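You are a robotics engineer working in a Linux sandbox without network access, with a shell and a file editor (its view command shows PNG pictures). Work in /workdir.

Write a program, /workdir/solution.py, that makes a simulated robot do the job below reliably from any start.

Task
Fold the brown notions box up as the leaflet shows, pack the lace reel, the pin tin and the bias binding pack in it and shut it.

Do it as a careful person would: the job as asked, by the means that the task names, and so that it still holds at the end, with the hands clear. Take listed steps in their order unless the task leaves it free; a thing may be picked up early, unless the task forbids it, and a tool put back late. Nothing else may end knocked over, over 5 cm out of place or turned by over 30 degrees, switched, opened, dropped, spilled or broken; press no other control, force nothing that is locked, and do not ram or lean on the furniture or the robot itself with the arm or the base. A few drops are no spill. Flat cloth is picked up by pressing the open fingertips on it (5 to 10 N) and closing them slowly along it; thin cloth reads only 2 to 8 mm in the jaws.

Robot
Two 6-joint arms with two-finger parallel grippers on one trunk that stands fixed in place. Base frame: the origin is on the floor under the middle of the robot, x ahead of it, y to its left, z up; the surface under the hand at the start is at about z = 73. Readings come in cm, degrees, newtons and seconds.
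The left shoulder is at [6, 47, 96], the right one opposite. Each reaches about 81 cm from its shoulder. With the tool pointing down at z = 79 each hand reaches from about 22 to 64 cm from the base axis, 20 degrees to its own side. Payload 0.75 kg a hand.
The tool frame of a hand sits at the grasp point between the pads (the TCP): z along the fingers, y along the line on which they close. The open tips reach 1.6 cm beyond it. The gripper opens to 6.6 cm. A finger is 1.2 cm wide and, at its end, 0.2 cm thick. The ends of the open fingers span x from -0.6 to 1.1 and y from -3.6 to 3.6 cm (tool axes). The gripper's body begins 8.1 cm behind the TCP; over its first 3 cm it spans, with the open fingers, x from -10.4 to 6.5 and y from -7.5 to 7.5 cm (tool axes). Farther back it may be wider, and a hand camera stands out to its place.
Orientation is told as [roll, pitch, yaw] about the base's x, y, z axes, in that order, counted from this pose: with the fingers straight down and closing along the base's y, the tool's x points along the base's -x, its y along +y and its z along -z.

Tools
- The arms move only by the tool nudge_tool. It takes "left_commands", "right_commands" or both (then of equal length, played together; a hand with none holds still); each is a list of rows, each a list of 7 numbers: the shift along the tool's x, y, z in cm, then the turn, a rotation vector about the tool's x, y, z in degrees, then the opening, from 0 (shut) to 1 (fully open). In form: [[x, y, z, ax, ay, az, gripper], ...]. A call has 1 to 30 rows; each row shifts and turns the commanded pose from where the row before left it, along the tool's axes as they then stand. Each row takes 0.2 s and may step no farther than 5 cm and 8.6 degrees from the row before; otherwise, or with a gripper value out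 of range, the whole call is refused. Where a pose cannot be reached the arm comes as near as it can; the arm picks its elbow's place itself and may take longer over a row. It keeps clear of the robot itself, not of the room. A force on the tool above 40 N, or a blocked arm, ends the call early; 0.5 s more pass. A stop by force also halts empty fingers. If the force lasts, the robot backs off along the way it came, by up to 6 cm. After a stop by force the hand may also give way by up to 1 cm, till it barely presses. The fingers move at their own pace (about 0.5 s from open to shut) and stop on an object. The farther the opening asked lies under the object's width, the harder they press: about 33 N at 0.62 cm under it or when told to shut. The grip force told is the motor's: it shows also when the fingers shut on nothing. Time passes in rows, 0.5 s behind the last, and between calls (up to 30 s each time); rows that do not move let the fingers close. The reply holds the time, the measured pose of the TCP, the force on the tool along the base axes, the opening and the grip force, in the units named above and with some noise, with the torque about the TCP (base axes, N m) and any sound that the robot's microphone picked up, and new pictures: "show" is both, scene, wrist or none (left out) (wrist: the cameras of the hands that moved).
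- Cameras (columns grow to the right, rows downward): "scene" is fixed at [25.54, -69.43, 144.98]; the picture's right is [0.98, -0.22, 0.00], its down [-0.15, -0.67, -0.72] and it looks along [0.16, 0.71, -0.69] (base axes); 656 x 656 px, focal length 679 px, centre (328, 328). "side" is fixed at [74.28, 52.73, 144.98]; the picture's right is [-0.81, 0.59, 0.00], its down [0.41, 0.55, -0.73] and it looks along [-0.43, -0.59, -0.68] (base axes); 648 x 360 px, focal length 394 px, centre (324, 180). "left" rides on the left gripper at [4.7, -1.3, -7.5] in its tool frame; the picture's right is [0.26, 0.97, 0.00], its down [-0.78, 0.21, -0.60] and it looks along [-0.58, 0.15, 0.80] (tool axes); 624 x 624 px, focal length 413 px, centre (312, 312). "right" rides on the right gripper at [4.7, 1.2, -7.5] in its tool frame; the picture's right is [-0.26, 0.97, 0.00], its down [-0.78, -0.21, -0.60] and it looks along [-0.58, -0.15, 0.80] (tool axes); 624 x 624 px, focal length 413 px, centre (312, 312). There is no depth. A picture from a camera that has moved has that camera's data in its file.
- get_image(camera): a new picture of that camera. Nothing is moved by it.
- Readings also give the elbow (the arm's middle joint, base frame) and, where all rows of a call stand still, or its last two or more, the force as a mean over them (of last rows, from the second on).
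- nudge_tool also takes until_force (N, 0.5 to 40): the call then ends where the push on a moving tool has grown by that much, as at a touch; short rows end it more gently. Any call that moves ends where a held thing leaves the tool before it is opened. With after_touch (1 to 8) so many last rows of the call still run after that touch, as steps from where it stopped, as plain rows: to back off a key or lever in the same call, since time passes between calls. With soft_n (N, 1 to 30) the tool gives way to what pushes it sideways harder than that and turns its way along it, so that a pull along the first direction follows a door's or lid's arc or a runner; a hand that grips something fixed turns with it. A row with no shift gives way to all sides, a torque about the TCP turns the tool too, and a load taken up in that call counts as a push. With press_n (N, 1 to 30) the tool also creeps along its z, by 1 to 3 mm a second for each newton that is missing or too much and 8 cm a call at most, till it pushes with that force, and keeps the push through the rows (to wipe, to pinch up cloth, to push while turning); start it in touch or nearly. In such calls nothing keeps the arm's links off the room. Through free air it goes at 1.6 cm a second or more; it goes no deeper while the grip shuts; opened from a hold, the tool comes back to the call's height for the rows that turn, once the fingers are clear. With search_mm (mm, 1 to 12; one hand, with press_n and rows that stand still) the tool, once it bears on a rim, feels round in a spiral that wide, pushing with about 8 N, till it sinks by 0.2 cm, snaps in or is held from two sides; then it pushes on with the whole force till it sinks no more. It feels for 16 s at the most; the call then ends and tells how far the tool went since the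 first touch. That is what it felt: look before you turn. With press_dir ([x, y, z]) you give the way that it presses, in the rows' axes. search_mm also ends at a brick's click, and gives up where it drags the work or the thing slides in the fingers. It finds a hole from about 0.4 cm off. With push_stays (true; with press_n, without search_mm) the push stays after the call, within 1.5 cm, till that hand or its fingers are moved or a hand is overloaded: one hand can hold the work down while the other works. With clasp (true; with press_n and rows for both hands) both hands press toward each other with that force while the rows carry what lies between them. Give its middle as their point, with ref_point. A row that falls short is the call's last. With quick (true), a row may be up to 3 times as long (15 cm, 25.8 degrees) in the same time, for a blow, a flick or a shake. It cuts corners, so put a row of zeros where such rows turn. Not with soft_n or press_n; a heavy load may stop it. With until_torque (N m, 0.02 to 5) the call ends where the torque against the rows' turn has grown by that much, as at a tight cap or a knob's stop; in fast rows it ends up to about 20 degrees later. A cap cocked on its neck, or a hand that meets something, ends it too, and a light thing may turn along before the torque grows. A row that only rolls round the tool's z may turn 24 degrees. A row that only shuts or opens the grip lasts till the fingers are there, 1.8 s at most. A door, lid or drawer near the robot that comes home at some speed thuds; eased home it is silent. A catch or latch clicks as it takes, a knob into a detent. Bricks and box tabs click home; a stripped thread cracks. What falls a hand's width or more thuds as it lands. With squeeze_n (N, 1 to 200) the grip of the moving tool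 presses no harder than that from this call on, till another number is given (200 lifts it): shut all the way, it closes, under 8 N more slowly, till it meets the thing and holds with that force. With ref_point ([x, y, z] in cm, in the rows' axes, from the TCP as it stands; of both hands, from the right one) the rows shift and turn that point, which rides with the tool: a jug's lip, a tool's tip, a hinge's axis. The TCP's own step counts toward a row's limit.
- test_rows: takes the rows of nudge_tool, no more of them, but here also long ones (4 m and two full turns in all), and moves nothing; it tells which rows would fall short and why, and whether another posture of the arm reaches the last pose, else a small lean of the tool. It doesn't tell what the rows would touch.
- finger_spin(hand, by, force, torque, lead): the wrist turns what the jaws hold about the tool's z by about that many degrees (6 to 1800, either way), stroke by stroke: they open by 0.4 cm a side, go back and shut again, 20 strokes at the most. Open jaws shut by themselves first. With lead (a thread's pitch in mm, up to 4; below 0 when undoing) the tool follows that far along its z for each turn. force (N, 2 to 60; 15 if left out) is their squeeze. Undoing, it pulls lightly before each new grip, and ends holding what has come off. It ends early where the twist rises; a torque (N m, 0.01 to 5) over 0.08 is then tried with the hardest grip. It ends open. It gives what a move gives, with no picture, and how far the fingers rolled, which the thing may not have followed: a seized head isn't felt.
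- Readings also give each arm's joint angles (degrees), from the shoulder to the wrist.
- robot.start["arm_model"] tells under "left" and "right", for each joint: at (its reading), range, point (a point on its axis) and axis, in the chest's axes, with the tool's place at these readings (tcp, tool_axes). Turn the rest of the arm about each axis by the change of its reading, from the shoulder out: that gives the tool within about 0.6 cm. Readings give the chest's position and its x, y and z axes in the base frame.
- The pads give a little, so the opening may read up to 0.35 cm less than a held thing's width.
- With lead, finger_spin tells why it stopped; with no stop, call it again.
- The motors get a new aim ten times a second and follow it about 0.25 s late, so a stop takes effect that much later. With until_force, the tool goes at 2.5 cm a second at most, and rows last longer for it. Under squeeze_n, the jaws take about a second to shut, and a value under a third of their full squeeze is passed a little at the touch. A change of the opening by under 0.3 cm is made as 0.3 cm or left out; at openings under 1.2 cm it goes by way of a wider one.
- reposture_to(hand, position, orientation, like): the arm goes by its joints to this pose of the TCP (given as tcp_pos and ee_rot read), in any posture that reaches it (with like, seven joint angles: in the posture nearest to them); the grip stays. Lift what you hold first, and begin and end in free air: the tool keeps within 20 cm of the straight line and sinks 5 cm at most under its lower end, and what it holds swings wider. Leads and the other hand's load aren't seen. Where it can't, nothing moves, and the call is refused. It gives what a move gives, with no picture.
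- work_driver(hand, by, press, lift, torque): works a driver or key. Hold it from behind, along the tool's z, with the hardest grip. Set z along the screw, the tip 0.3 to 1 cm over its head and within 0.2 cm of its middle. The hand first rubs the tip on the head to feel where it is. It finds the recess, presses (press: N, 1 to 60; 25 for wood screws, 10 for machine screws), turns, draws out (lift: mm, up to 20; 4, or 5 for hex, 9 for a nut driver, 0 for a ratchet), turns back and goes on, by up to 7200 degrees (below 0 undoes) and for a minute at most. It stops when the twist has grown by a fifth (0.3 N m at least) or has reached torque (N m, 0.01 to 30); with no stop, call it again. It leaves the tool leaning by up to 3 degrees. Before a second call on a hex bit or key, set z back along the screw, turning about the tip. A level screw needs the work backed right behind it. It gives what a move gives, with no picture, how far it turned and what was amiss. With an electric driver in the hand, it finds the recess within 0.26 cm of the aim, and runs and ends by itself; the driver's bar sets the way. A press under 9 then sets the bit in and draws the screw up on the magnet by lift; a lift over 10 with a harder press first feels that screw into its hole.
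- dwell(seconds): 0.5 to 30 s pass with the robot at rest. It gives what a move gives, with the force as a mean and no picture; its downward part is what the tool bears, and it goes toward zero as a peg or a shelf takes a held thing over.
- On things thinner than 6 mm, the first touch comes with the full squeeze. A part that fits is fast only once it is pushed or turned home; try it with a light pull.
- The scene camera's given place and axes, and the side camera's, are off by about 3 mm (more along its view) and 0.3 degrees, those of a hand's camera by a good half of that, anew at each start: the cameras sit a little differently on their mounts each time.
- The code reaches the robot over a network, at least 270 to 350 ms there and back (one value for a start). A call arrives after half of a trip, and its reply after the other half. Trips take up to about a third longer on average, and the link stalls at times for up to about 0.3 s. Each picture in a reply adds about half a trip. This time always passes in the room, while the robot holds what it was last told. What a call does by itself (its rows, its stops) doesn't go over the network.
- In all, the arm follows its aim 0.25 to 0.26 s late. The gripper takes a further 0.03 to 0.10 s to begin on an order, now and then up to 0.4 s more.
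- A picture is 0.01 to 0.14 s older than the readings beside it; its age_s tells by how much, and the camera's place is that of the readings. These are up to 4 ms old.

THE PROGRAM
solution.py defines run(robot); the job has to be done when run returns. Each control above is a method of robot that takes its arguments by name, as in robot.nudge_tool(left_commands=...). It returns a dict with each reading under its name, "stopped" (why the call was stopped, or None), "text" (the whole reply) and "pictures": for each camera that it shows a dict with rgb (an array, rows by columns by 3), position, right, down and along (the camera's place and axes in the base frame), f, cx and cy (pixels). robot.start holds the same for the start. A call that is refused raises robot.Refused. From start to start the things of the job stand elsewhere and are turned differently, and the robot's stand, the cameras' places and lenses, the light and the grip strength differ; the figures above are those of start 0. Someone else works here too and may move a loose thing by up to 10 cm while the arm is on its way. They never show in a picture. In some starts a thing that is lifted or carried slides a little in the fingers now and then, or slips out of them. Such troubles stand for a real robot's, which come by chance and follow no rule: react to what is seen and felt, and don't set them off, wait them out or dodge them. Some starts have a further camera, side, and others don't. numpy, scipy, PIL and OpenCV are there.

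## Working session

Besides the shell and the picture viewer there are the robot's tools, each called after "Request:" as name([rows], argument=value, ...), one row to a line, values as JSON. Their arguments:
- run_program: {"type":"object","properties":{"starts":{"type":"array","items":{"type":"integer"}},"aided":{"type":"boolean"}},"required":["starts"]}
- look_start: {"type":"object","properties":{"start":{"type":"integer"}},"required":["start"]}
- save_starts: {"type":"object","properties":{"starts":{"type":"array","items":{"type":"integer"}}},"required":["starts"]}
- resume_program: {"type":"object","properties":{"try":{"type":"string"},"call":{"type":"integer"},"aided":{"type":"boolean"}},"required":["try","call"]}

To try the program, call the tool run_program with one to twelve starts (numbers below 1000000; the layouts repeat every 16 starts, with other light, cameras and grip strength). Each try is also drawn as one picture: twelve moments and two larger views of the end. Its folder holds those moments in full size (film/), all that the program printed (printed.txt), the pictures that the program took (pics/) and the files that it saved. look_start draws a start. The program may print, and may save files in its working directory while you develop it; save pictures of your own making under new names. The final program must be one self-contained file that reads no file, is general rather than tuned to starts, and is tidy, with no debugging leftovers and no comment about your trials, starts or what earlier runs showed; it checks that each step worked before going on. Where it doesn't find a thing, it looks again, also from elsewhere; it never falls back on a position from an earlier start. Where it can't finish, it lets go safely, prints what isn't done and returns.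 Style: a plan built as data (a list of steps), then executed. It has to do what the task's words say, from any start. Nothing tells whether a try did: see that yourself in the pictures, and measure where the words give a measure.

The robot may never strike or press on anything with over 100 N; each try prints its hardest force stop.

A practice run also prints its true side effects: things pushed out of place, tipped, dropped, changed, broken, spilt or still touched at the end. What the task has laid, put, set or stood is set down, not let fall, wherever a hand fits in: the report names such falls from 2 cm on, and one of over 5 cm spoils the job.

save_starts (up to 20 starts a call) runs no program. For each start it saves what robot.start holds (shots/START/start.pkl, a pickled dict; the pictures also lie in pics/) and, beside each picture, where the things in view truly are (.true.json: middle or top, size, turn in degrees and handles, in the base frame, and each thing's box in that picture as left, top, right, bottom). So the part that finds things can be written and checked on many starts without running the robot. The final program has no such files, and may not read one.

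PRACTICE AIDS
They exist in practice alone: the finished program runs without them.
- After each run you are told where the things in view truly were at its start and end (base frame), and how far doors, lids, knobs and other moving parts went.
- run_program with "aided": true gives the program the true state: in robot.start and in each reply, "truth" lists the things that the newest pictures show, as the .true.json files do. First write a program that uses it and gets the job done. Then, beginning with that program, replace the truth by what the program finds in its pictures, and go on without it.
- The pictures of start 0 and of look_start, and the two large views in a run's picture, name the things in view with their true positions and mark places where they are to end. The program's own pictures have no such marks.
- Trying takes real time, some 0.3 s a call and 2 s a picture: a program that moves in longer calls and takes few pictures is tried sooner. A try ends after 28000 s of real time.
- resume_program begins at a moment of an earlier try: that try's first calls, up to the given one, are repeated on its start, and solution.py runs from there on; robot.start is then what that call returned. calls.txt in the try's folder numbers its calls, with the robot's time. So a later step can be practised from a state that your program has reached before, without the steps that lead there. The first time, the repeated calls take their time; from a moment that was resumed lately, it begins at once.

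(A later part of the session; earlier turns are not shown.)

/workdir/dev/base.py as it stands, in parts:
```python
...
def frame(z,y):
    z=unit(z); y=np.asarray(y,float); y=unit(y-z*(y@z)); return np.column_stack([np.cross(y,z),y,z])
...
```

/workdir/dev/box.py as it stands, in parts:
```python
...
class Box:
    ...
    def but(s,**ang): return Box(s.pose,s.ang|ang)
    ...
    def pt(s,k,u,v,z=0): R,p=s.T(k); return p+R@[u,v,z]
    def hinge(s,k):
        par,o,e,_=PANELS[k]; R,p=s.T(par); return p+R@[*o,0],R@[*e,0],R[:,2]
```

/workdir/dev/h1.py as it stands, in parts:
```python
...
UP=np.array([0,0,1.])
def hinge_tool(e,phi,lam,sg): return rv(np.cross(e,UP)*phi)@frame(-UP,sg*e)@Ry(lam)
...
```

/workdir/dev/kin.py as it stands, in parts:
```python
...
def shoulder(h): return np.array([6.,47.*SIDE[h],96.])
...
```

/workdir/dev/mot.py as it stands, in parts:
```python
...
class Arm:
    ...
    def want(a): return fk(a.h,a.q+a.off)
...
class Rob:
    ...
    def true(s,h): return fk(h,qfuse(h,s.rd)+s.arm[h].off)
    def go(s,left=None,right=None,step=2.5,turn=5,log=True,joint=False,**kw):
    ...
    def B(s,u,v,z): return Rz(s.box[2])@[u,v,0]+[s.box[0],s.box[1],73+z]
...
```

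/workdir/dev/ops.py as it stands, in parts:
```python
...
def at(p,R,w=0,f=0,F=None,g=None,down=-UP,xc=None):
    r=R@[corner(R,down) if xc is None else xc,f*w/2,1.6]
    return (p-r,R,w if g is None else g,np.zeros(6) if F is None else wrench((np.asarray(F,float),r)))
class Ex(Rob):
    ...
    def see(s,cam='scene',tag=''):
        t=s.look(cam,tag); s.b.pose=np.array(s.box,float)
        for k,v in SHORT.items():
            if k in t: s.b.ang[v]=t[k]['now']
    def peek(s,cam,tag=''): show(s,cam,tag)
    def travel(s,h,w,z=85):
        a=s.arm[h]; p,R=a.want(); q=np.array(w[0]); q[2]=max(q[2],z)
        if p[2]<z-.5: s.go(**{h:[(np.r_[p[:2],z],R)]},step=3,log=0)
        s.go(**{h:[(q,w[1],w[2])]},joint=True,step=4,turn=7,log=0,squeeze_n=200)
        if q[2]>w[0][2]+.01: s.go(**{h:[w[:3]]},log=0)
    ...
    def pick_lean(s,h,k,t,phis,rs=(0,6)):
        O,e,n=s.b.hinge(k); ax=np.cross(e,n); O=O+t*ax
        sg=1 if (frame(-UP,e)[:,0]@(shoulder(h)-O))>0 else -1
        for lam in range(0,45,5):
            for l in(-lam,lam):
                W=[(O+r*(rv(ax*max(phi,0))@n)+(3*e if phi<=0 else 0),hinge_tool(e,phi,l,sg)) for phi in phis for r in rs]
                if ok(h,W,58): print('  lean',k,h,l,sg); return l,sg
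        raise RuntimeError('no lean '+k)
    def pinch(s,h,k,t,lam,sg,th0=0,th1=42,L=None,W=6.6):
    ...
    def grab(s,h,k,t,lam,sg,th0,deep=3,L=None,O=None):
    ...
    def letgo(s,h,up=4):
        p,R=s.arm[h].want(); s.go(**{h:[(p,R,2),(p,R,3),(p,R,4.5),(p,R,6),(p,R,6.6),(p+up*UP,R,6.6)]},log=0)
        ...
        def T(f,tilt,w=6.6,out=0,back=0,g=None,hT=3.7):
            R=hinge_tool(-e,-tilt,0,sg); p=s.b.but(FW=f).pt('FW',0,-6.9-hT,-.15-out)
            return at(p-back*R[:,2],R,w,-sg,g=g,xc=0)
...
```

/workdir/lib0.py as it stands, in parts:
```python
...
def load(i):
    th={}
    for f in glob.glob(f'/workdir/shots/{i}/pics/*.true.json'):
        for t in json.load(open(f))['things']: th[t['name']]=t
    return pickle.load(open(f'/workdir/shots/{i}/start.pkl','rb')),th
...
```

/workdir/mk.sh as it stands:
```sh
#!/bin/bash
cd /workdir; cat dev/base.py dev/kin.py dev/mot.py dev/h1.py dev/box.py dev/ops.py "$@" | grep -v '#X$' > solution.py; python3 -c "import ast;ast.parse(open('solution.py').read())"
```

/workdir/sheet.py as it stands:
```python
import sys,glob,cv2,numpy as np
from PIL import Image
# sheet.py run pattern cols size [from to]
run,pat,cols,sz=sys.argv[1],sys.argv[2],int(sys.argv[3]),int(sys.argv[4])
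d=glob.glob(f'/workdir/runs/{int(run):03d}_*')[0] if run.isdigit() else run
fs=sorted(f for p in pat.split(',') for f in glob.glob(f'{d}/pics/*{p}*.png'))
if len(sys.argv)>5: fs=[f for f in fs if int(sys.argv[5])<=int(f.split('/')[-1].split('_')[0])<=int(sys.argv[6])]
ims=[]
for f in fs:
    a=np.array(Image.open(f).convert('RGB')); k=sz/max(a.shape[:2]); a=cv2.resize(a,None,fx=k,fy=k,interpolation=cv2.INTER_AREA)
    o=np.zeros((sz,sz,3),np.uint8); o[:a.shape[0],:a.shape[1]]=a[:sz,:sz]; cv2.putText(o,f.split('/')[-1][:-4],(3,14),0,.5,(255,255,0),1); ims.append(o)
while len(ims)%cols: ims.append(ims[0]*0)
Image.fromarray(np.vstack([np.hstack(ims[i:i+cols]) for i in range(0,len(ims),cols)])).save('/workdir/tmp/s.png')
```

View /workdir/tmp/top.png

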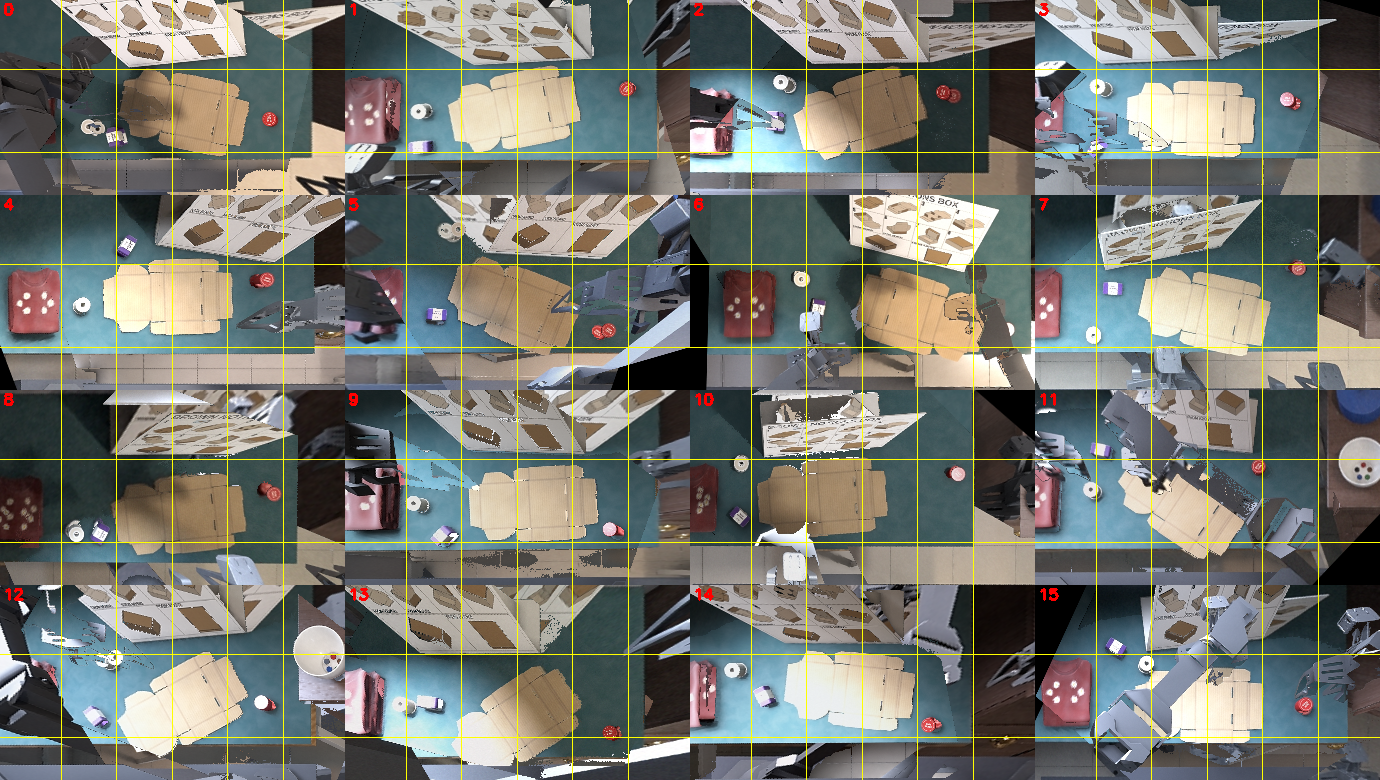

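```bash
cd /workdir; cat runs/049_start9/printed.txt | cut -c1-200; python3 sheet.py 49 right 4 360; python3 - <<'E'
import json,glob
f=sorted(glob.glob('/workdir/shots/9/pics/*scene*.true.json'))[0]
t=json.load(open(f))
t=t.get('things',t) if isinstance(t,dict) else t
for x in t:
    if 'box' in x['name']: print({k:v for k,v in x.items() if k!='box'})
E
```

```text
  lean IW right 0 -1
   inner [[-1.48, -0.01], [5.05, 0.09]] [-1.1, -0.2, 9.8] 6.53 0.1
   touch [[-1.47, 0.16], [5.06, -0.31]] [3.3, 0.9, 5.6] 6.55 0.1
   slid [[-1.12, 0.14], [5.05, -0.31]] [-3.9, -3.9, 8.3] 6.19 1.3
   level [[-1.13, -0.02], [5.07, -0.31]] [-5.6, -4.9, 12.6] 6.21 1.4
   squeezed [[-1.04, -0.03], [4.59, -0.31]] [-10.0, -13.4, 23.0] 5.64 0.4
   roll [[-1.01, -0.01], [4.29, 1.5]] [-12.8, -14.8, 27.6] 5.51 11.2
    [12] [38.7, -18.3, 73.2] -1.0 0 LF=81 RF=80 RB=-7 WT=11 IW=11
   roll [[-0.78, 0.07], [3.4, 3.08]] [-9.7, -14.8, 25.2] 5.15 8.5
    [14] [38.7, -18.3, 73.2] -1.0 0 LF=81 RF=80 RB=-7 WT=13 IW=32
   pinched [17] [38.7, -18.3, 73.2] -1.0 0 LF=81 RF=80 RB=-7 WT=1 IW=12
   squeezed [[-1.42, -0.05], [4.45, -0.16]] [-8.0, -10.7, 17.0] 5.88 10.8
   roll [[-1.15, 0.02], [3.97, 1.9]] [-13.1, -13.7, 28.7] 5.43 6.9
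    [25] [38.7, -18.3, 73.2] -1.0 0 LF=81 RF=80 RB=-7 WT=8 IW=31
   roll [[-0.93, 0.1], [2.64, 3.42]] [-9.3, -12.9, 21.8] 4.84 7.4
    [27] [38.7, -18.3, 73.2] -1.0 0 LS=82 LF=81 RF=80 WT=6 IW=60
   pinched [30] [38.8, -18.3, 73.2] -1.0 0 LF=81 RF=80 RB=-7 WT=1 IW=30
#33 t=303 r e=[-0.03 -0.3   0.04] er=[-0.1  0.2 -0.3] F=[-8. -4.  4.] w=0.18 g=30.1
   grab2 [34] [38.8, -18.3, 73.2] -1.0 0 LF=81 RF=80 RB=-7 FW=3 WT=11 IW=76
#35 t=307 r e=[ 0.03 -0.6   0.03] er=[-0.1  0.3 -0.7] F=[ -8. -10.   6.] w=0.18 g=29.8
   over [36] [38.8, -18.3, 73.2] -1.0 0 LS=82 LF=81 RF=80 FW=1 WT=11 IW=132
  lam2 0
#37 t=311 r e=[ 0.24 -1.89 -0.09] er=[-1.5  1.1 -1. ] F=[-10. -16.   4.] w=0.21 g=29.9
   carry [38] [39.0, -18.2, 73.9] -1.0 6 LS=82 LF=81 RF=80 FW=34 WT=5 IW=79 BW=4 LID=1
#39 t=313 r e=[ 0.22 -0.6   0.02] er=[-0.1  0.4 -0.6] F=[ -9. -12.   3.] w=0.18 g=29.6
   carry [40] [39.0, -18.3, 73.2] -1.0 0 LS=80 RS=80 LF=89 RF=89 FW=86 WT=1 IW=53
   done [43] [38.9, -18.3, 73.2] -1.0 0 LS=80 LF=81 RF=80 FW=43 WT=1 IW=70
    [44] [38.9, -18.3, 73.2] -1.0 0 LS=80 LF=81 RF=80 FW=43 WT=1 IW=70
{'name': 'brown notions box', 'centre': [44.6, -11.6, 73.1], 'size': [17.3, 13.8, 0.3], 'yaw': 3.0, 'tilt': 0, 'foot_top_z': [73.0, 73.3]}
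{'name': 'brown notions box inside', 'top': [44.6, -11.4, 73.3], 'size': [14.6, 10.1], 'yaw': 3.0}
{'name': 'brown notions box left front ear', 'centre': [34.0, -21.6, 73.1], 'handles': [[35.0, -23.8, 73.1]], 'moves': 'turns', 'axis': [-1.0, -0.04, 0.0], 'pivot': [33.8, -18.7, 73.1], 'now': -0.0, 'shut_open': [90.0, 0.0]}
{'name': 'brown notions box left side', 'centre': [33.5, -12.1, 73.1], 'moves': 'turns', 'axis': [-0.04, 1.0, 0.0], 'pivot': [36.0, -12.0, 73.1], 'now': 0.0, 'shut_open': [90.0, 0.0]}
{'name': 'brown notions box front wall', 'centre': [45.0, -20.9, 73.1], 'moves': 'turns', 'axis': [-1.0, -0.04, 0.0], 'pivot': [44.9, -18.5, 73.1], 'now': -0.0, 'shut_open': [90.0, 0.0]}
{'name': 'brown notions box wall top', 'centre': [45.1, -23.6, 73.1], 'moves': 'turns', 'axis': [-1.0, -0.04, 0.0], 'pivot': [45.1, -23.3, 73.1], 'now': -0.0, 'shut_open': [90.0, 0.0]}
{'name': 'brown notions box inner wall', 'centre': [45.3, -26.3, 73.1], 'handles': [[45.3, -27.9, 73.1]], 'moves': 'turns', 'axis': [-1.0, -0.04, 0.0], 'pivot': [45.1, -24.0, 73.1], 'now': 0.0, 'shut_open': [90.0, 0.0]}
{'name': 'brown notions box lid flap', 'centre': [43.4, 14.9, 73.1], 'handles': [[43.4, 16.1, 73.1]], 'moves': 'turns', 'axis': [1.0, 0.04, 0.0], 'pivot': [43.5, 12.9, 73.1], 'now': 0.0, 'shut_open': [90.0, 0.0]}
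{'name': 'brown notions box left back ear', 'centre': [33.1, -2.8, 73.1], 'handles': [[34.0, -0.7, 73.1]], 'moves': 'turns', 'axis': [1.0, 0.04, 0.0], 'pivot': [33.2, -5.5, 73.1], 'now': 0.0, 'shut_open': [90.0, 0.0]}
{'name': 'brown notions box back wall', 'centre': [44.2, -2.3, 73.1], 'moves': 'turns', 'axis': [1.0, 0.04, 0.0], 'pivot': [44.3, -4.7, 73.1], 'now': -0.0, 'shut_open': [90.0, 0.0]}
{'name': 'brown notions box left lid wing', 'centre': [33.8, 6.4, 73.1], 'handles': [[32.3, 7.4, 73.1]], 'moves': 'turns', 'axis': [-0.04, 1.0, 0.0], 'pivot': [35.6, 6.2, 73.1], 'now': 0.0, 'shut_open': [90.0, 0.0]}
{'name': 'brown notions box lid', 'centre': [43.8, 6.5, 73.1], 'moves': 'turns', 'axis': [1.0, 0.04, 0.0], 'pivot': [44.1, 0.1, 73.1], 'now': -0.0, 'shut_open': [90.0, 0.0]}
{'name': 'brown notions box right front ear', 'centre': [56.1, -20.6, 73.1], 'handles': [[55.7, -22.9, 73.1]], 'moves': 'turns', 'axis': [-1.0, -0.04, 0.0], 'pivot': [56.0, -17.7, 73.1], 'now': -0.0, 'shut_open': [90.0, 0.0]}
```

View /workdir/tmp/s.png

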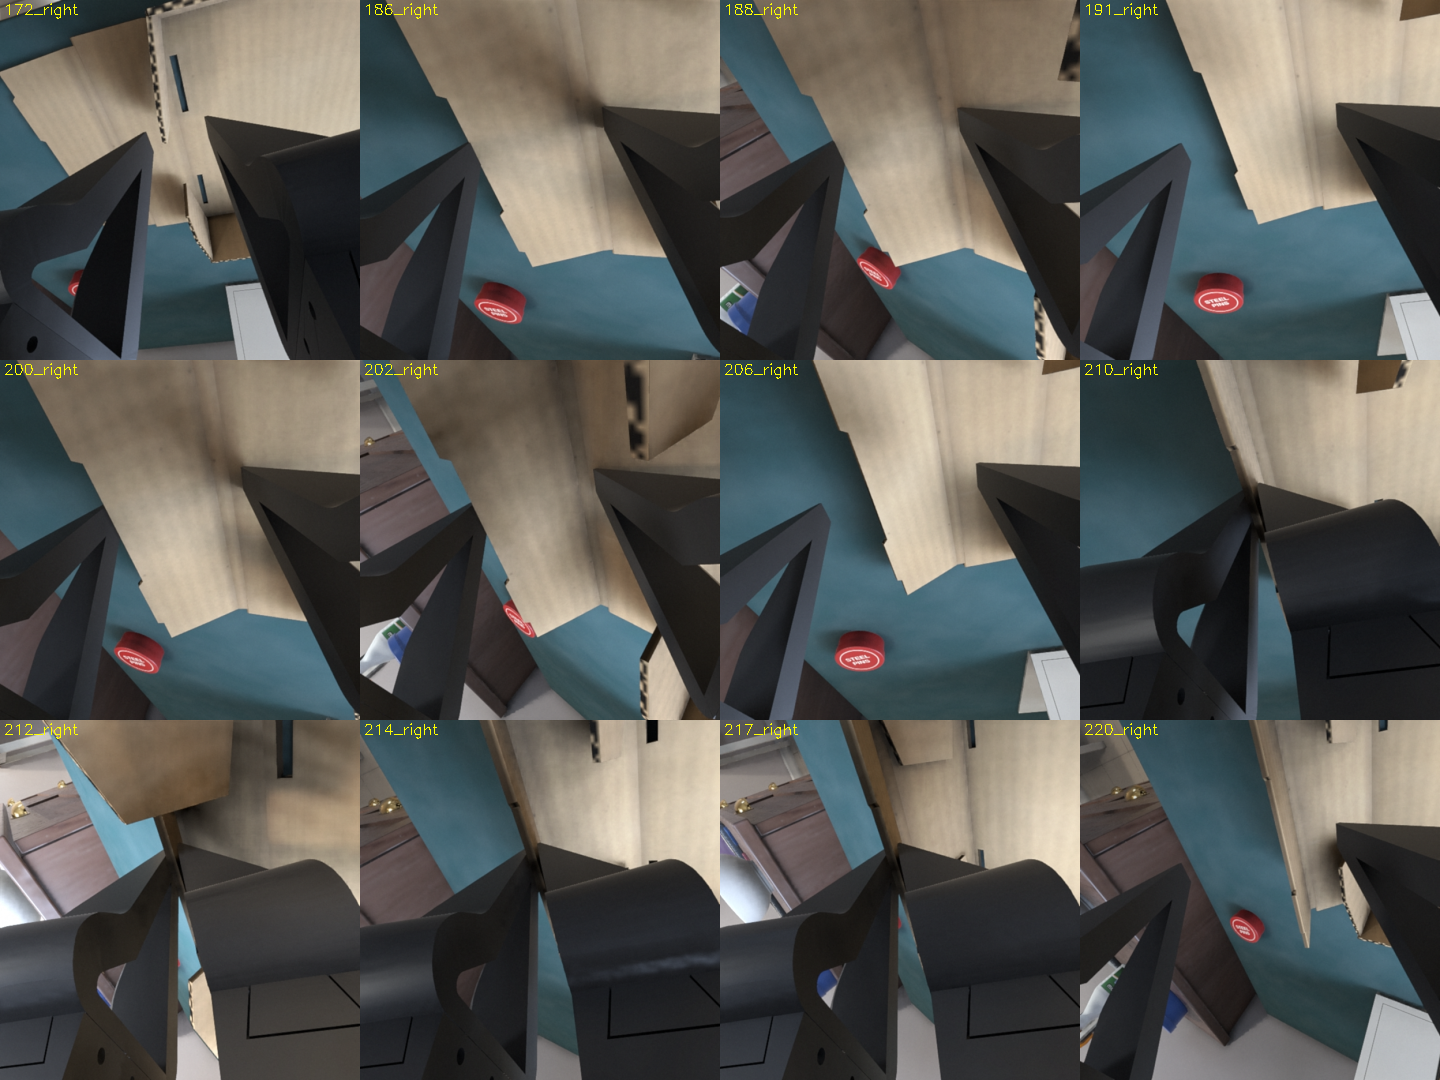

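```bash
cd /workdir; cat dev/e20.py dev/e21.py; cat > dev/e24.py <<'E'
def front(s,h):
    lam,sg=s.pick_lean(h,'IW',0,(-3,20,42,56))
    s.pinch(h,'IW',0,lam,sg,th1=46); assert s.b.ang['IW']>3
    s.pinch(h,'IW',0,lam,sg,s.b.ang['IW'],66); O=s.b.pt('WT',0,-12.1)
    rel=s.b.ang['IW']+s.b.ang['WT']
    O,e,r=s.grab(h,'IW',0,lam,sg,rel,2.,L=5,O=O); s.peek(h,'grab2')
    def P(f,rel):
        b=s.b.but(FW=f,WT=8,IW=rel-8); z=hinge_tool(e,f+rel-90,0,sg)[:,2]
        return at(b.pt('IW',0,-12.4-r+.3),hinge_tool(e,f+rel-90,0,sg),g=0,down=z)
    G=lambda *W,**kw:s.go(**{h:list(W)},**kw)
    G(P(5,88),P(15,82),P(30,72),P(45,64),step=1,squeeze_n=200); s.peek(h,'carry')
    G(P(60,56),P(75,50),P(92,45),step=1); s.peek(h,'carry')
    G(P(75,45),P(60,45),P(47,45),step=1,log=0); s.letgo(h); s.see(h,'done')
def run(robot):
    b=Ex(robot,9,[38.7,-18.3,-1],dict(LS=83,RS=83,LF=80,RF=80),['right'])
    front(b,'right')
E
./mk.sh dev/e24.py
```

```text
NS=8
def run(robot):
    b=Ex(robot,9,[39.1,-18,0],hands=['right']); b.pinch('right','RS',3,0,-1)
def run(robot):
    b=Ex(robot,9,[38.7,-18.3,-1],dict(LS=82,RS=83,LF=81,RF=80),hands=['right']); h='right'
    b.front(h); b.see()
```

Request:
resume_program(try="048_start9", call=137, aided=true)

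```text
start 9: the program ran to its end; ended at 317 s after 42 calls; force stops 0; side effects: notions box lid is still touched; picture: runs/053_start9/film.png
truly, at the start (base frame, cm): brown notions box middle [44.6, -11.6, 73.1], turned 3.0 degrees; lace reel middle [44.2, 34.4, 73.9], turned -4.0 degrees; brown notions box inside top [44.6, -11.4, 73.3], turned 3.0 degrees; pin tin middle [34.6, -34.6, 73.9], turned 95.0 degrees; bias binding pack middle [32.8, 25.2, 73.8], turned -43.0 degrees; brown notions box left front ear middle [34.0, -21.6, 73.1], turned to -0.0 degrees (shut 90.0, open 0.0); brown notions box left side middle [33.5, -12.1, 73.1], turned to 0.0 degrees (shut 90.0, open 0.0); brown notions box front wall middle [45.0, -20.9, 73.1], turned to -0.0 degrees (shut 90.0, open 0.0); brown notions box wall top middle [45.1, -23.6, 73.1], turned to -0.0 degrees (shut 90.0, open 0.0); brown notions box inner wall middle [45.3, -26.3, 73.1], turned to 0.0 degrees (shut 90.0, open 0.0); brown notions box lid flap middle [43.4, 14.9, 73.1], turned to 0.0 degrees (shut 90.0, open 0.0); brown notions box left back ear middle [33.1, -2.8, 73.1], turned to 0.0 degrees (shut 90.0, open 0.0); brown notions box back wall middle [44.2, -2.3, 73.1], turned to -0.0 degrees (shut 90.0, open 0.0); brown notions box left lid wing middle [33.8, 6.4, 73.1], turned to 0.0 degrees (shut 90.0, open 0.0); brown notions box lid middle [43.8, 6.5, 73.1], turned to -0.0 degrees (shut 90.0, open 0.0); brown notions box right front ear middle [56.1, -20.6, 73.1], turned to -0.0 degrees (shut 90.0, open 0.0)
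truly, at the end (base frame, cm): brown notions box middle [38.8, -18.3, 73.2], turned -1.0 degrees; lace reel middle [44.2, 34.4, 73.9], turned -4.0 degrees; brown notions box inside top [38.8, -18.1, 73.3], turned -1.0 degrees; pin tin middle [55.9, -42.2, 73.9], turned 95.0 degrees; bias binding pack middle [32.8, 25.2, 73.8], turned -43.0 degrees; brown notions box lid middle [39.1, -0.2, 73.1], turned to 0.0 degrees (shut 90.0, open 0.0); brown notions box lid flap middle [39.2, 8.2, 73.1], turned to 0.1 degrees (shut 90.0, open 0.0); brown notions box inner wall middle [38.6, -29.2, 79.4], turned to 41.5 degrees (shut 90.0, open 0.0); brown notions box wall top middle [38.7, -28.9, 76.8], turned to 1.5 degrees (shut 90.0, open 0.0); brown notions box right lid wing middle [49.1, -0.1, 73.2], turned to 0.1 degrees (shut 90.0, open 0.0); brown notions box left lid wing middle [29.1, 0.3, 73.2], turned to 0.1 degrees (shut 90.0, open 0.0); brown notions box front wall middle [38.7, -26.9, 74.9], turned to 44.8 degrees (shut 90.0, open 0.0); brown notions box left front ear middle [32.5, -25.2, 76.0], turned to 80.8 degrees (shut 90.0, open 0.0); brown notions box back wall middle [39.0, -9.0, 73.1], turned to -0.0 degrees (shut 90.0, open 0.0); brown notions box right front ear middle [44.9, -25.5, 76.0], turned to 80.4 degrees (shut 90.0, open 0.0); brown notions box right back ear middle [48.3, -9.2, 75.5], turned to -6.8 degrees (shut 90.0, open 0.0)
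truly, parts that move: brown notions box left front ear turns from 90 (shut) to 0 (open) degrees: -0 at the start, -0 to 90.1 on the way, 80.8 at the end; brown notions box left side turns from 90 (shut) to 0 (open) degrees: 0 at the start, 0 to 82.3 on the way, 79.9 at the end; brown notions box front wall turns from 90 (shut) to 0 (open) degrees: -0 at the start, -0.1 to 90.2 on the way, 44.8 at the end; brown notions box wall top turns from 90 (shut) to 0 (open) degrees: -0 at the start, -0 to 13.8 on the way, 1.5 at the end; brown notions box inner wall turns from 90 (shut) to 0 (open) degrees: 0 at the start, 0 to 75.9 on the way, 41.5 at the end; brown notions box lid flap turns from 90 (shut) to 0 (open) degrees: 0 at the start, 0 to 0.1 on the way, 0.1 at the end; brown notions box left back ear turns from 90 (shut) to 0 (open) degrees: 0 at the start, 0 to 0 on the way, 0 at the end; brown notions box back wall turns from 90 (shut) to 0 (open) degrees: -0 at the start, -0 to 4.2 on the way, -0 at the end
  lean IW right 0 -1
   inner [[-1.46, -0.02], [5.04, 0.1]] [-2.2, -1.5, 9.5] 6.5 0.0
   touch [[-1.48, 0.15], [5.05, -0.31]] [3.7, 1.0, 5.5] 6.55 0.0
   slid [[-1.1, 0.13], [5.08, -0.3]] [-3.4, -4.1, 5.0] 6.19 1.4
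   level [[-1.12, 0.03], [5.06, -0.3]] [-5.0, -4.1, 12.8] 6.19 1.5
   level [[-1.14, -0.04], [4.94, -0.29]] [-7.2, -5.2, 16.0] 6.08 0.0
   squeezed [[-1.15, -0.02], [4.57, -0.26]] [-8.4, -12.7, 19.4] 5.72 8.4
   roll [[-1.1, 0.01], [4.27, 1.58]] [-11.3, -15.0, 25.7] 5.59 10.9
    [13] [38.7, -18.3, 73.2] -1.0 0 LF=81 RF=80 RB=-7 WT=11 IW=12
   roll [[-0.91, 0.07], [3.37, 3.12]] [-9.5, -14.8, 19.7] 5.25 8.0
    [15] [38.7, -18.3, 73.2] -1.0 0 LF=81 RF=80 RB=-7 WT=13 IW=32
   pinched [18] [38.7, -18.3, 73.2] -1.0 0 LF=81 RF=80 RB=-7 IW=11
   squeezed [[-1.54, -0.01], [4.47, -0.15]] [-8.6, -9.7, 14.0] 6.01 11.5
   roll [[-1.37, 0.03], [3.93, 1.93]] [-9.7, -10.3, 21.0] 5.62 9.0
    [26] [38.7, -18.3, 73.2] -1.0 0 LF=81 RF=80 RB=-7 WT=8 IW=30
   roll [[-1.11, 0.09], [2.57, 3.42]] [-8.1, -11.0, 22.9] 4.94 7.4
    [28] [38.7, -18.3, 73.2] -1.0 0 LS=82 LF=81 RF=80 WT=6 IW=61
   pinched [31] [38.7, -18.3, 73.2] -1.0 0 LF=81 RF=80 RB=-7 WT=1 IW=30
#34 t=304 r e=[-0.1  -0.32 -0.  ] er=[-0.1  0.2 -0.3] F=[-8. -6.  4.] w=0.18 g=29.9
   grab2 [35] [38.8, -18.3, 73.2] -1.0 0 LF=81 RF=80 RB=-7 FW=3 WT=11 IW=76
#36 t=307 r e=[-0.07 -0.99 -0.22] er=[-1.   0.9 -0.6] F=[-11. -12.   4.] w=0.18 g=30.2
   carry [37] [38.8, -18.3, 74.0] -1.0 6 LS=82 RS=83 LF=81 RF=80 FW=18 WT=11 IW=76 BW=4 LID=2
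#38 t=310 r e=[ 0.   -0.22  0.07] er=[-0.   0.4 -0.5] F=[ -9. -12.   2.] w=0.18 g=30.0
   carry [39] [38.8, -18.3, 73.2] -1.0 0 LS=80 RS=80 LF=90 RF=90 FW=90 WT=3 IW=43
   done [42] [38.8, -18.3, 73.2] -1.0 0 LF=81 RF=80 RB=-7 FW=45 WT=2 IW=42
```

```bash
cd /workdir; tail -4 runs/053_start9/calls.txt | cut -c1-150; cat > dev/e25.py <<'E'
def tuck(s,h):
    O,e,n=s.b.hinge('FW'); sg=1 if (frame(-UP,-e)[:,0]@(shoulder(h)-O))>0 else -1
    G=lambda *W,**kw:s.go(**{h:list(W)},**kw)
    def lead(f,wt,iw,r,out=0): return s.b.but(FW=f,WT=wt,IW=iw).pt('IW',0,-12.41-r,-.15-out)
    def A(f,wt,iw,r,out=0,up=0,F=0,tilt=48,w=2.8):
        R=hinge_tool(-e,tilt,0,sg); return at(lead(f,wt,iw,r,out)+up*UP,R,w,sg,xc=0,F=F*e)
    def P(wt,iw,r,F,D,N,hT=3.5):
        b=s.b.but(FW=90); l=lead(90,wt,iw,r); hT=min(hT,l[2]-O[2]); t=b.pt('FW',0,-6.9-hT,-.15); d=l-t
        R=hinge_tool(-e,np.degrees(np.arctan2(d[2],-d@e)),0,sg); w=np.linalg.norm(d)
        return at(t,R,w,-sg,g=max(0,w-.12-N/53),xc=0,F=F*e+D*UP)
    f,iw=s.b.ang['FW'],s.b.ang['IW']
    s.travel(h,A(f,2,iw,1.4,1.5,3),z=84); G(A(f,2,iw,1.4,1.5),A(60,3,iw+5,1.3,F=2),A(75,4,iw+10,1.2,F=3),A(90,6,iw+15,1.2,F=4),step=1); s.peek(h)
    for wt,iw,r,F,D,N in((12,78,1.3,7,12,8),(25,82,1.45,6,13,8),(40,85,1.6,6,13,10),(55,85,1.75,6,12,10),(70,85,1.9,6,10,10),(82,85,2.1,6,9,10),(90,90,2.4,6,8,10)):
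        G(P(wt,iw,r,F,D,N),step=.3,turn=3); s.peek(h,f'{wt} {iw}')
    G(*[P(90,90,2.5,4,6,60)]*4); s.peek(h,'shut')
    p,R=s.arm[h].want(); G(*[(p,R,3)]*3,(p+5*UP,R,3),log=0); s.see(h,'done')
def run(robot):
    b=Ex(robot,9,[38.8,-18.3,-1],dict(LS=80,RS=80,LF=80,RF=80,FW=45,WT=2,IW=42),['right'])
    tuck(b,'right')
E
./mk.sh dev/e25.py
```

```text
176 310.2 s get_image
177 313.2 s nudge_tool
178 316.5 s nudge_tool
179 316.8 s get_image
```

Request:
resume_program(try="053_start9", call=179, aided=true)

```text
start 9: the program ran to its end; ended at 348 s after 23 calls; force stops 5, the hardest at 47 N; side effects: notions box lid is still touched; picture: runs/054_start9/film.png
truly, at the start (base frame, cm): brown notions box middle [44.6, -11.6, 73.1], turned 3.0 degrees; lace reel middle [44.2, 34.4, 73.9], turned -4.0 degrees; brown notions box inside top [44.6, -11.4, 73.3], turned 3.0 degrees; pin tin middle [34.6, -34.6, 73.9], turned 95.0 degrees; bias binding pack middle [32.8, 25.2, 73.8], turned -43.0 degrees; brown notions box left front ear middle [34.0, -21.6, 73.1], turned to -0.0 degrees (shut 90.0, open 0.0); brown notions box left side middle [33.5, -12.1, 73.1], turned to 0.0 degrees (shut 90.0, open 0.0); brown notions box front wall middle [45.0, -20.9, 73.1], turned to -0.0 degrees (shut 90.0, open 0.0); brown notions box wall top middle [45.1, -23.6, 73.1], turned to -0.0 degrees (shut 90.0, open 0.0); brown notions box inner wall middle [45.3, -26.3, 73.1], turned to 0.0 degrees (shut 90.0, open 0.0); brown notions box lid flap middle [43.4, 14.9, 73.1], turned to 0.0 degrees (shut 90.0, open 0.0); brown notions box left back ear middle [33.1, -2.8, 73.1], turned to 0.0 degrees (shut 90.0, open 0.0); brown notions box back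 wall middle [44.2, -2.3, 73.1], turned to -0.0 degrees (shut 90.0, open 0.0); brown notions box left lid wing middle [33.8, 6.4, 73.1], turned to 0.0 degrees (shut 90.0, open 0.0); brown notions box lid middle [43.8, 6.5, 73.1], turned to -0.0 degrees (shut 90.0, open 0.0); brown notions box right front ear middle [56.1, -20.6, 73.1], turned to -0.0 degrees (shut 90.0, open 0.0)
truly, at the end (base frame, cm): brown notions box middle [39.8, -16.4, 73.2], turned 0.0 degrees; lace reel middle [44.2, 34.4, 73.9], turned -4.0 degrees; brown notions box inside top [39.8, -16.3, 73.3], turned 0.0 degrees; pin tin middle [55.9, -42.2, 73.9], turned 95.0 degrees; bias binding pack middle [32.8, 25.2, 73.8], turned -43.0 degrees; brown notions box lid middle [39.7, 1.7, 73.1], turned to 0.0 degrees (shut 90.0, open 0.0); brown notions box inner wall middle [39.8, -25.4, 79.9], turned to 41.6 degrees (shut 90.0, open 0.0); brown notions box lid flap middle [39.7, 10.0, 73.2], turned to 0.1 degrees (shut 90.0, open 0.0); brown notions box wall top middle [39.8, -26.2, 77.4], turned to 17.8 degrees (shut 90.0, open 0.0); brown notions box left lid wing middle [29.7, 2.0, 73.2], turned to 0.1 degrees (shut 90.0, open 0.0); brown notions box back wall middle [39.8, -7.1, 73.2], turned to -0.0 degrees (shut 90.0, open 0.0); brown notions box right lid wing middle [49.7, 2.0, 73.2], turned to 0.1 degrees (shut 90.0, open 0.0); brown notions box front wall middle [39.8, -24.7, 75.1], turned to 54.4 degrees (shut 90.0, open 0.0); brown notions box left front ear middle [33.6, -23.5, 76.0], turned to 81.0 degrees (shut 90.0, open 0.0); brown notions box right front ear middle [46.0, -23.4, 76.0], turned to 81.0 degrees (shut 90.0, open 0.0); brown notions box left back ear middle [30.4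, -7.2, 75.5], turned to -7.1 degrees (shut 90.0, open 0.0)
truly, parts that move: brown notions box left front ear turns from 90 (shut) to 0 (open) degrees: -0 at the start, -0 to 121.9 on the way, 81 at the end; brown notions box left side turns from 90 (shut) to 0 (open) degrees: 0 at the start, 0 to 82.3 on the way, 80.7 at the end; brown notions box front wall turns from 90 (shut) to 0 (open) degrees: -0 at the start, -0.1 to 95.5 on the way, 54.4 at the end; brown notions box wall top turns from 90 (shut) to 0 (open) degrees: -0 at the start, -0 to 36.4 on the way, 17.8 at the end; brown notions box inner wall turns from 90 (shut) to 0 (open) degrees: 0 at the start, 0 to 75.9 on the way, 41.6 at the end; brown notions box lid flap turns from 90 (shut) to 0 (open) degrees: 0 at the start, 0 to 0.1 on the way, 0.1 at the end; brown notions box left back ear turns from 90 (shut) to 0 (open) degrees: 0 at the start, -7.1 to 0 on the way, -7.1 at the end; brown notions box back wall turns from 90 (shut) to 0 (open) degrees: -0 at the start, -0 to 4.2 on the way, -0 at the end
#4 t=326 r e=[-0.16 -0.02 -0.04] er=[-0.2 -0.1  0.3] F=[-5. -7.  6.] w=2.76 g=0.2
    [5] [38.8, -18.3, 73.2] -1.0 0 LS=78 LF=104 RF=105 FW=93 WT=5 IW=47
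#6 t=328 r e=[-0.17  0.23 -0.03] er=[ 0.   0.5 -0.1] F=[-2. -6. 16.] w=2.5 g=3.7
   12 78 [7] [38.8, -18.3, 73.1] -1.0 0 LS=78 LF=117 RF=121 FW=95 WT=14 IW=72
#8 t=330 r e=[-0.16  0.02  0.41] er=[ 0.5 -0.1  0.5] F=[ -8. -11.  18.] w=2.29 g=2.8
   25 82 [9] [38.8, -18.3, 73.1] -1.0 0 LS=78 LF=118 RF=121 FW=95 WT=15 IW=70
#10 t=332 r e=[-0.13  0.06  0.89] er=[ 0.7 -0.2  0.5] F=[-12. -16.  30.] w=2.03 g=1.1
   40 85 [11] [38.8, -18.3, 73.1] -1.0 0 LS=79 LF=122 RF=124 FW=96 WT=35 IW=49
   TXT ['stopped in row 3 (right hand): the force on the tool passed its limit at 46 N (the readings are from after the stop); the commanded pose is now the measured one']
#12 t=334 r e=[0. 0. 0.] er=[0. 0. 0.] F=[ 3. -1.  3.] w=1.72 g=0.0
   55 85 [13] [39.0, -18.3, 73.1] -1.0 0 LS=79 LF=113 RF=113 FW=94 WT=31 IW=53
   TXT ['stopped in row 9 (right hand): the force on the tool passed its limit at 40 N (the readings are from after the stop); the commanded pose is now the measured one']
#14 t=337 r e=[0. 0. 0.] er=[0. 0. 0.] F=[5. 2. 4.] w=1.4 g=0.0
   70 85 [15] [39.3, -17.8, 73.1] 0.0 0 LS=80 LF=114 RF=116 FW=94 WT=33 IW=55
   TXT ['stopped in row 9 (right hand): the force on the tool passed its limit at 41 N (the readings are from after the stop); the commanded pose is now the measured one']
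#16 t=340 r e=[0. 0. 0.] er=[0. 0. 0.] F=[2. 1. 5.] w=1.12 g=0.9
   82 85 [17] [39.4, -17.7, 73.1] 0.0 0 LS=80 LF=108 RF=108 FW=93 WT=34 IW=54
   TXT ['stopped in row 11 (right hand): the force on the tool passed its limit at 40 N (the readings are from after the stop); the commanded pose is now the measured one']
#18 t=344 r e=[0. 0. 0.] er=[0. 0. 0.] F=[-3. -2.  6.] w=0.68 g=1.0
   90 90 [19] [39.5, -17.5, 73.1] 0.0 0 LS=81 LF=108 RF=108 FW=93 WT=36 IW=49
   TXT ['stopped in row 4 (right hand): the force on the tool passed its limit at 47 N (the readings are from after the stop); the commanded pose is now the measured one']
#20 t=346 r e=[0. 0. 0.] er=[0. 0. 0.] F=[0. 1. 4.] w=0.0 g=0.0
   shut [21] [39.7, -17.1, 73.1] 0.0 0 LS=81 RS=81 LF=104 RF=104 FW=92 WT=32 IW=48
   done [23] [39.8, -16.4, 73.2] 0.0 0 LF=81 RF=81 LB=-7 FW=54 WT=18 IW=42
```

```bash
cd /workdir; python3 sheet.py 54 right 4 360; python3 -c "
from PIL import Image
Image.open('/workdir/runs/054_start9/film.png').save('/workdir/tmp/f.png')"; ls runs/054_start9/film
```

```text
00_248s.png
01_263s.png
02_263s.png
03_278s.png
04_293s.png
05_293s.png
06_310s.png
07_310s.png
08_328s.png
09_346s.png
10_346s.png
11_348s.png
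```

View /workdir/tmp/s.png

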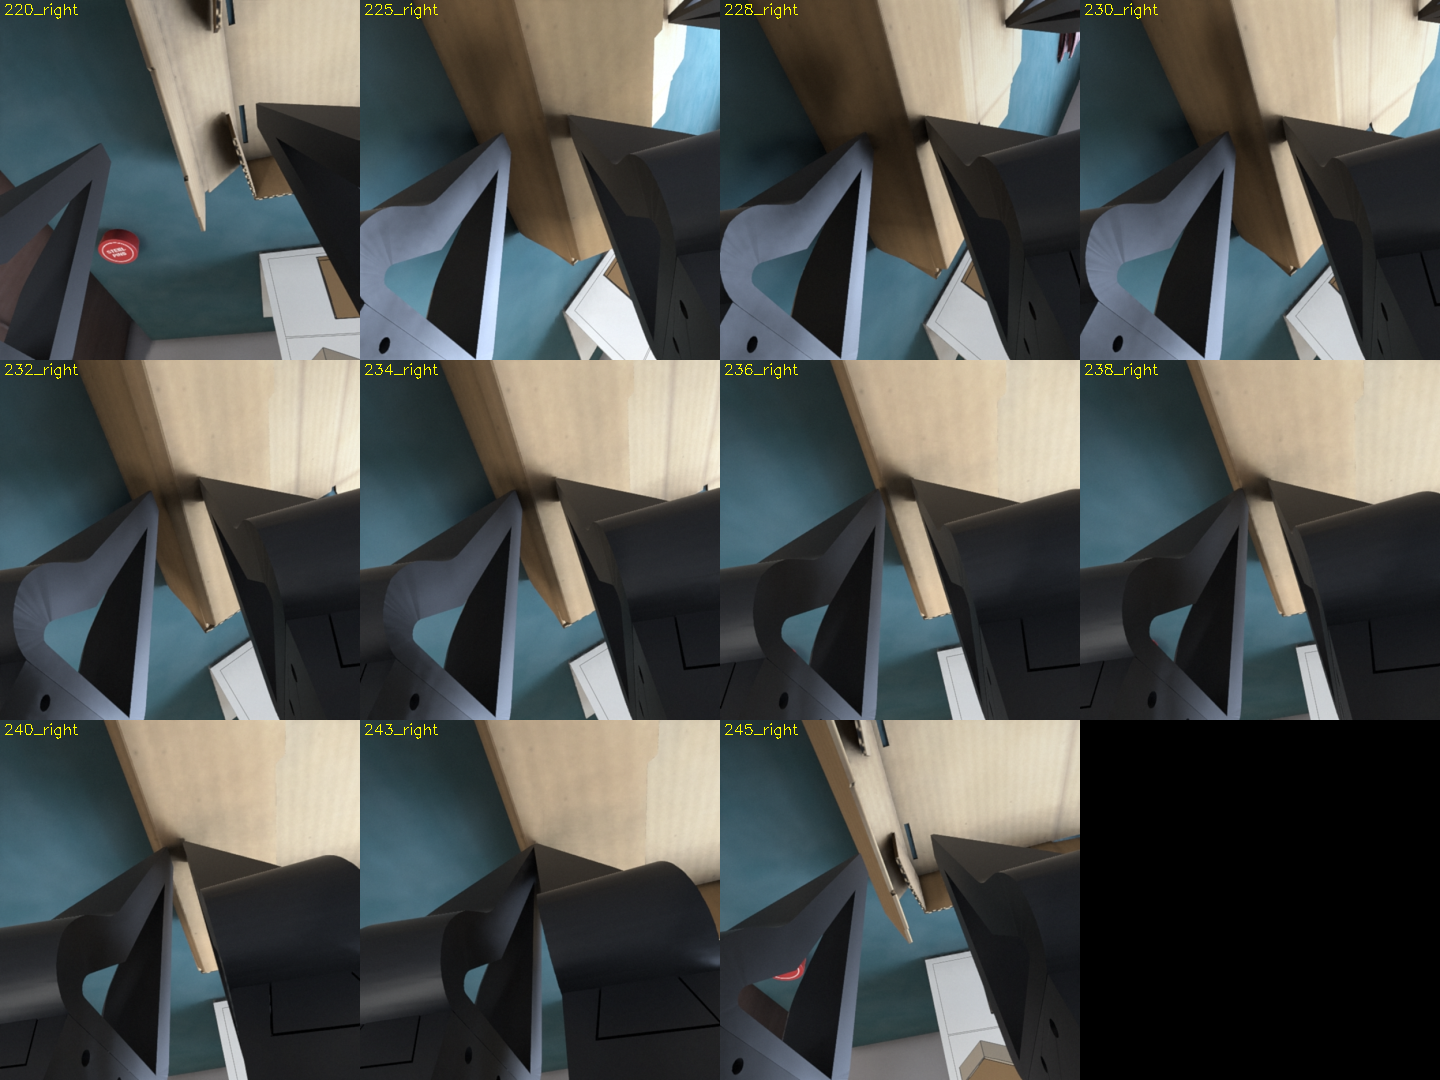

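```bash
cd /workdir
cat > dev/e25.py <<'E'
def tuck(s,h):
    O,e,n=s.b.hinge('FW'); sg=1 if (frame(-UP,-e)[:,0]@(shoulder(h)-O))>0 else -1
    G=lambda *W,**kw:s.go(**{h:list(W)},**kw); B=s.b.but()
    def lead(f,wt,iw,r,out=0): return B.but(FW=f,WT=wt,IW=iw).pt('IW',0,-12.41-r,-.15-out)
    def A(f,wt,iw,r,out=0,up=0,F=0,D=0,tilt=42,w=3.6):
        R=hinge_tool(-e,tilt,0,sg); return at(lead(f,wt,iw,r,out)+up*UP,R,w,sg,xc=0,F=F*e+D*UP)
    def P(wt,iw,r,F,D,N,hT=3.3):
        b=B.but(FW=89); l=lead(89,wt,iw,r); hT=min(hT,l[2]-O[2]); t=b.pt('FW',0,-6.9-hT,-.15); d=l-t
        R=hinge_tool(-e,np.degrees(np.arctan2(d[2],-d@e)),0,sg); w=np.linalg.norm(d)
        return at(t,R,w,-sg,g=max(0,w-.12-N/53),xc=0,F=F*e+D*UP)
    def say(tag=''):
        s.see(h,tag); p,R=s.true(h); w=s.rd[h+'_width']+.12; o=[]
        for k,f,v in(('IW',sg,-12.41),('FW',-sg,-6.9)):
            Q,c=s.b.T(k); x=Q.T@(p+R@[0,f*w/2,1.6]-c); o+=[v-x[1],-x[2]-.15]
        print('      r,gap,hT,gap',np.array(o))
    f,iw=s.b.ang['FW'],s.b.ang['IW']
    s.travel(h,A(f,2,iw,2.2,1.5,3),z=84); G(A(f,2,iw,2.2,1.5),A(60,5,iw+10,2.2,F=2),A(72,8,iw+25,2.2,F=3,D=3),A(82,12,iw+35,2.2,F=2,D=7),step=1); say()
    for wt,iw,r,F,D,N in((18,85,2.1,2,9,4),(30,85,2.2,4,10,6),(45,85,2.3,5,10,8),(60,85,2.4,5,9,8),(75,85,2.5,5,8,8),(85,85,2.6,5,7,8),(90,90,2.8,5,6,10)):
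        G(P(wt,iw,r,F,D,N),step=.3,turn=3); say(f'{wt} {iw}')
    G(*[P(90,90,2.9,4,6,60)]*4); say('shut')
    p,R=s.arm[h].want(); G(*[(p,R,3)]*3,(p+5*UP,R,3),log=0); s.see(h,'done')
def run(robot):
    b=Ex(robot,9,[38.8,-18.3,-1],dict(LS=80,RS=80,LF=80,RF=80,FW=45,WT=2,IW=42),['right'])
    tuck(b,'right')
E
./mk.sh dev/e25.py
```

```text
(no output)
```

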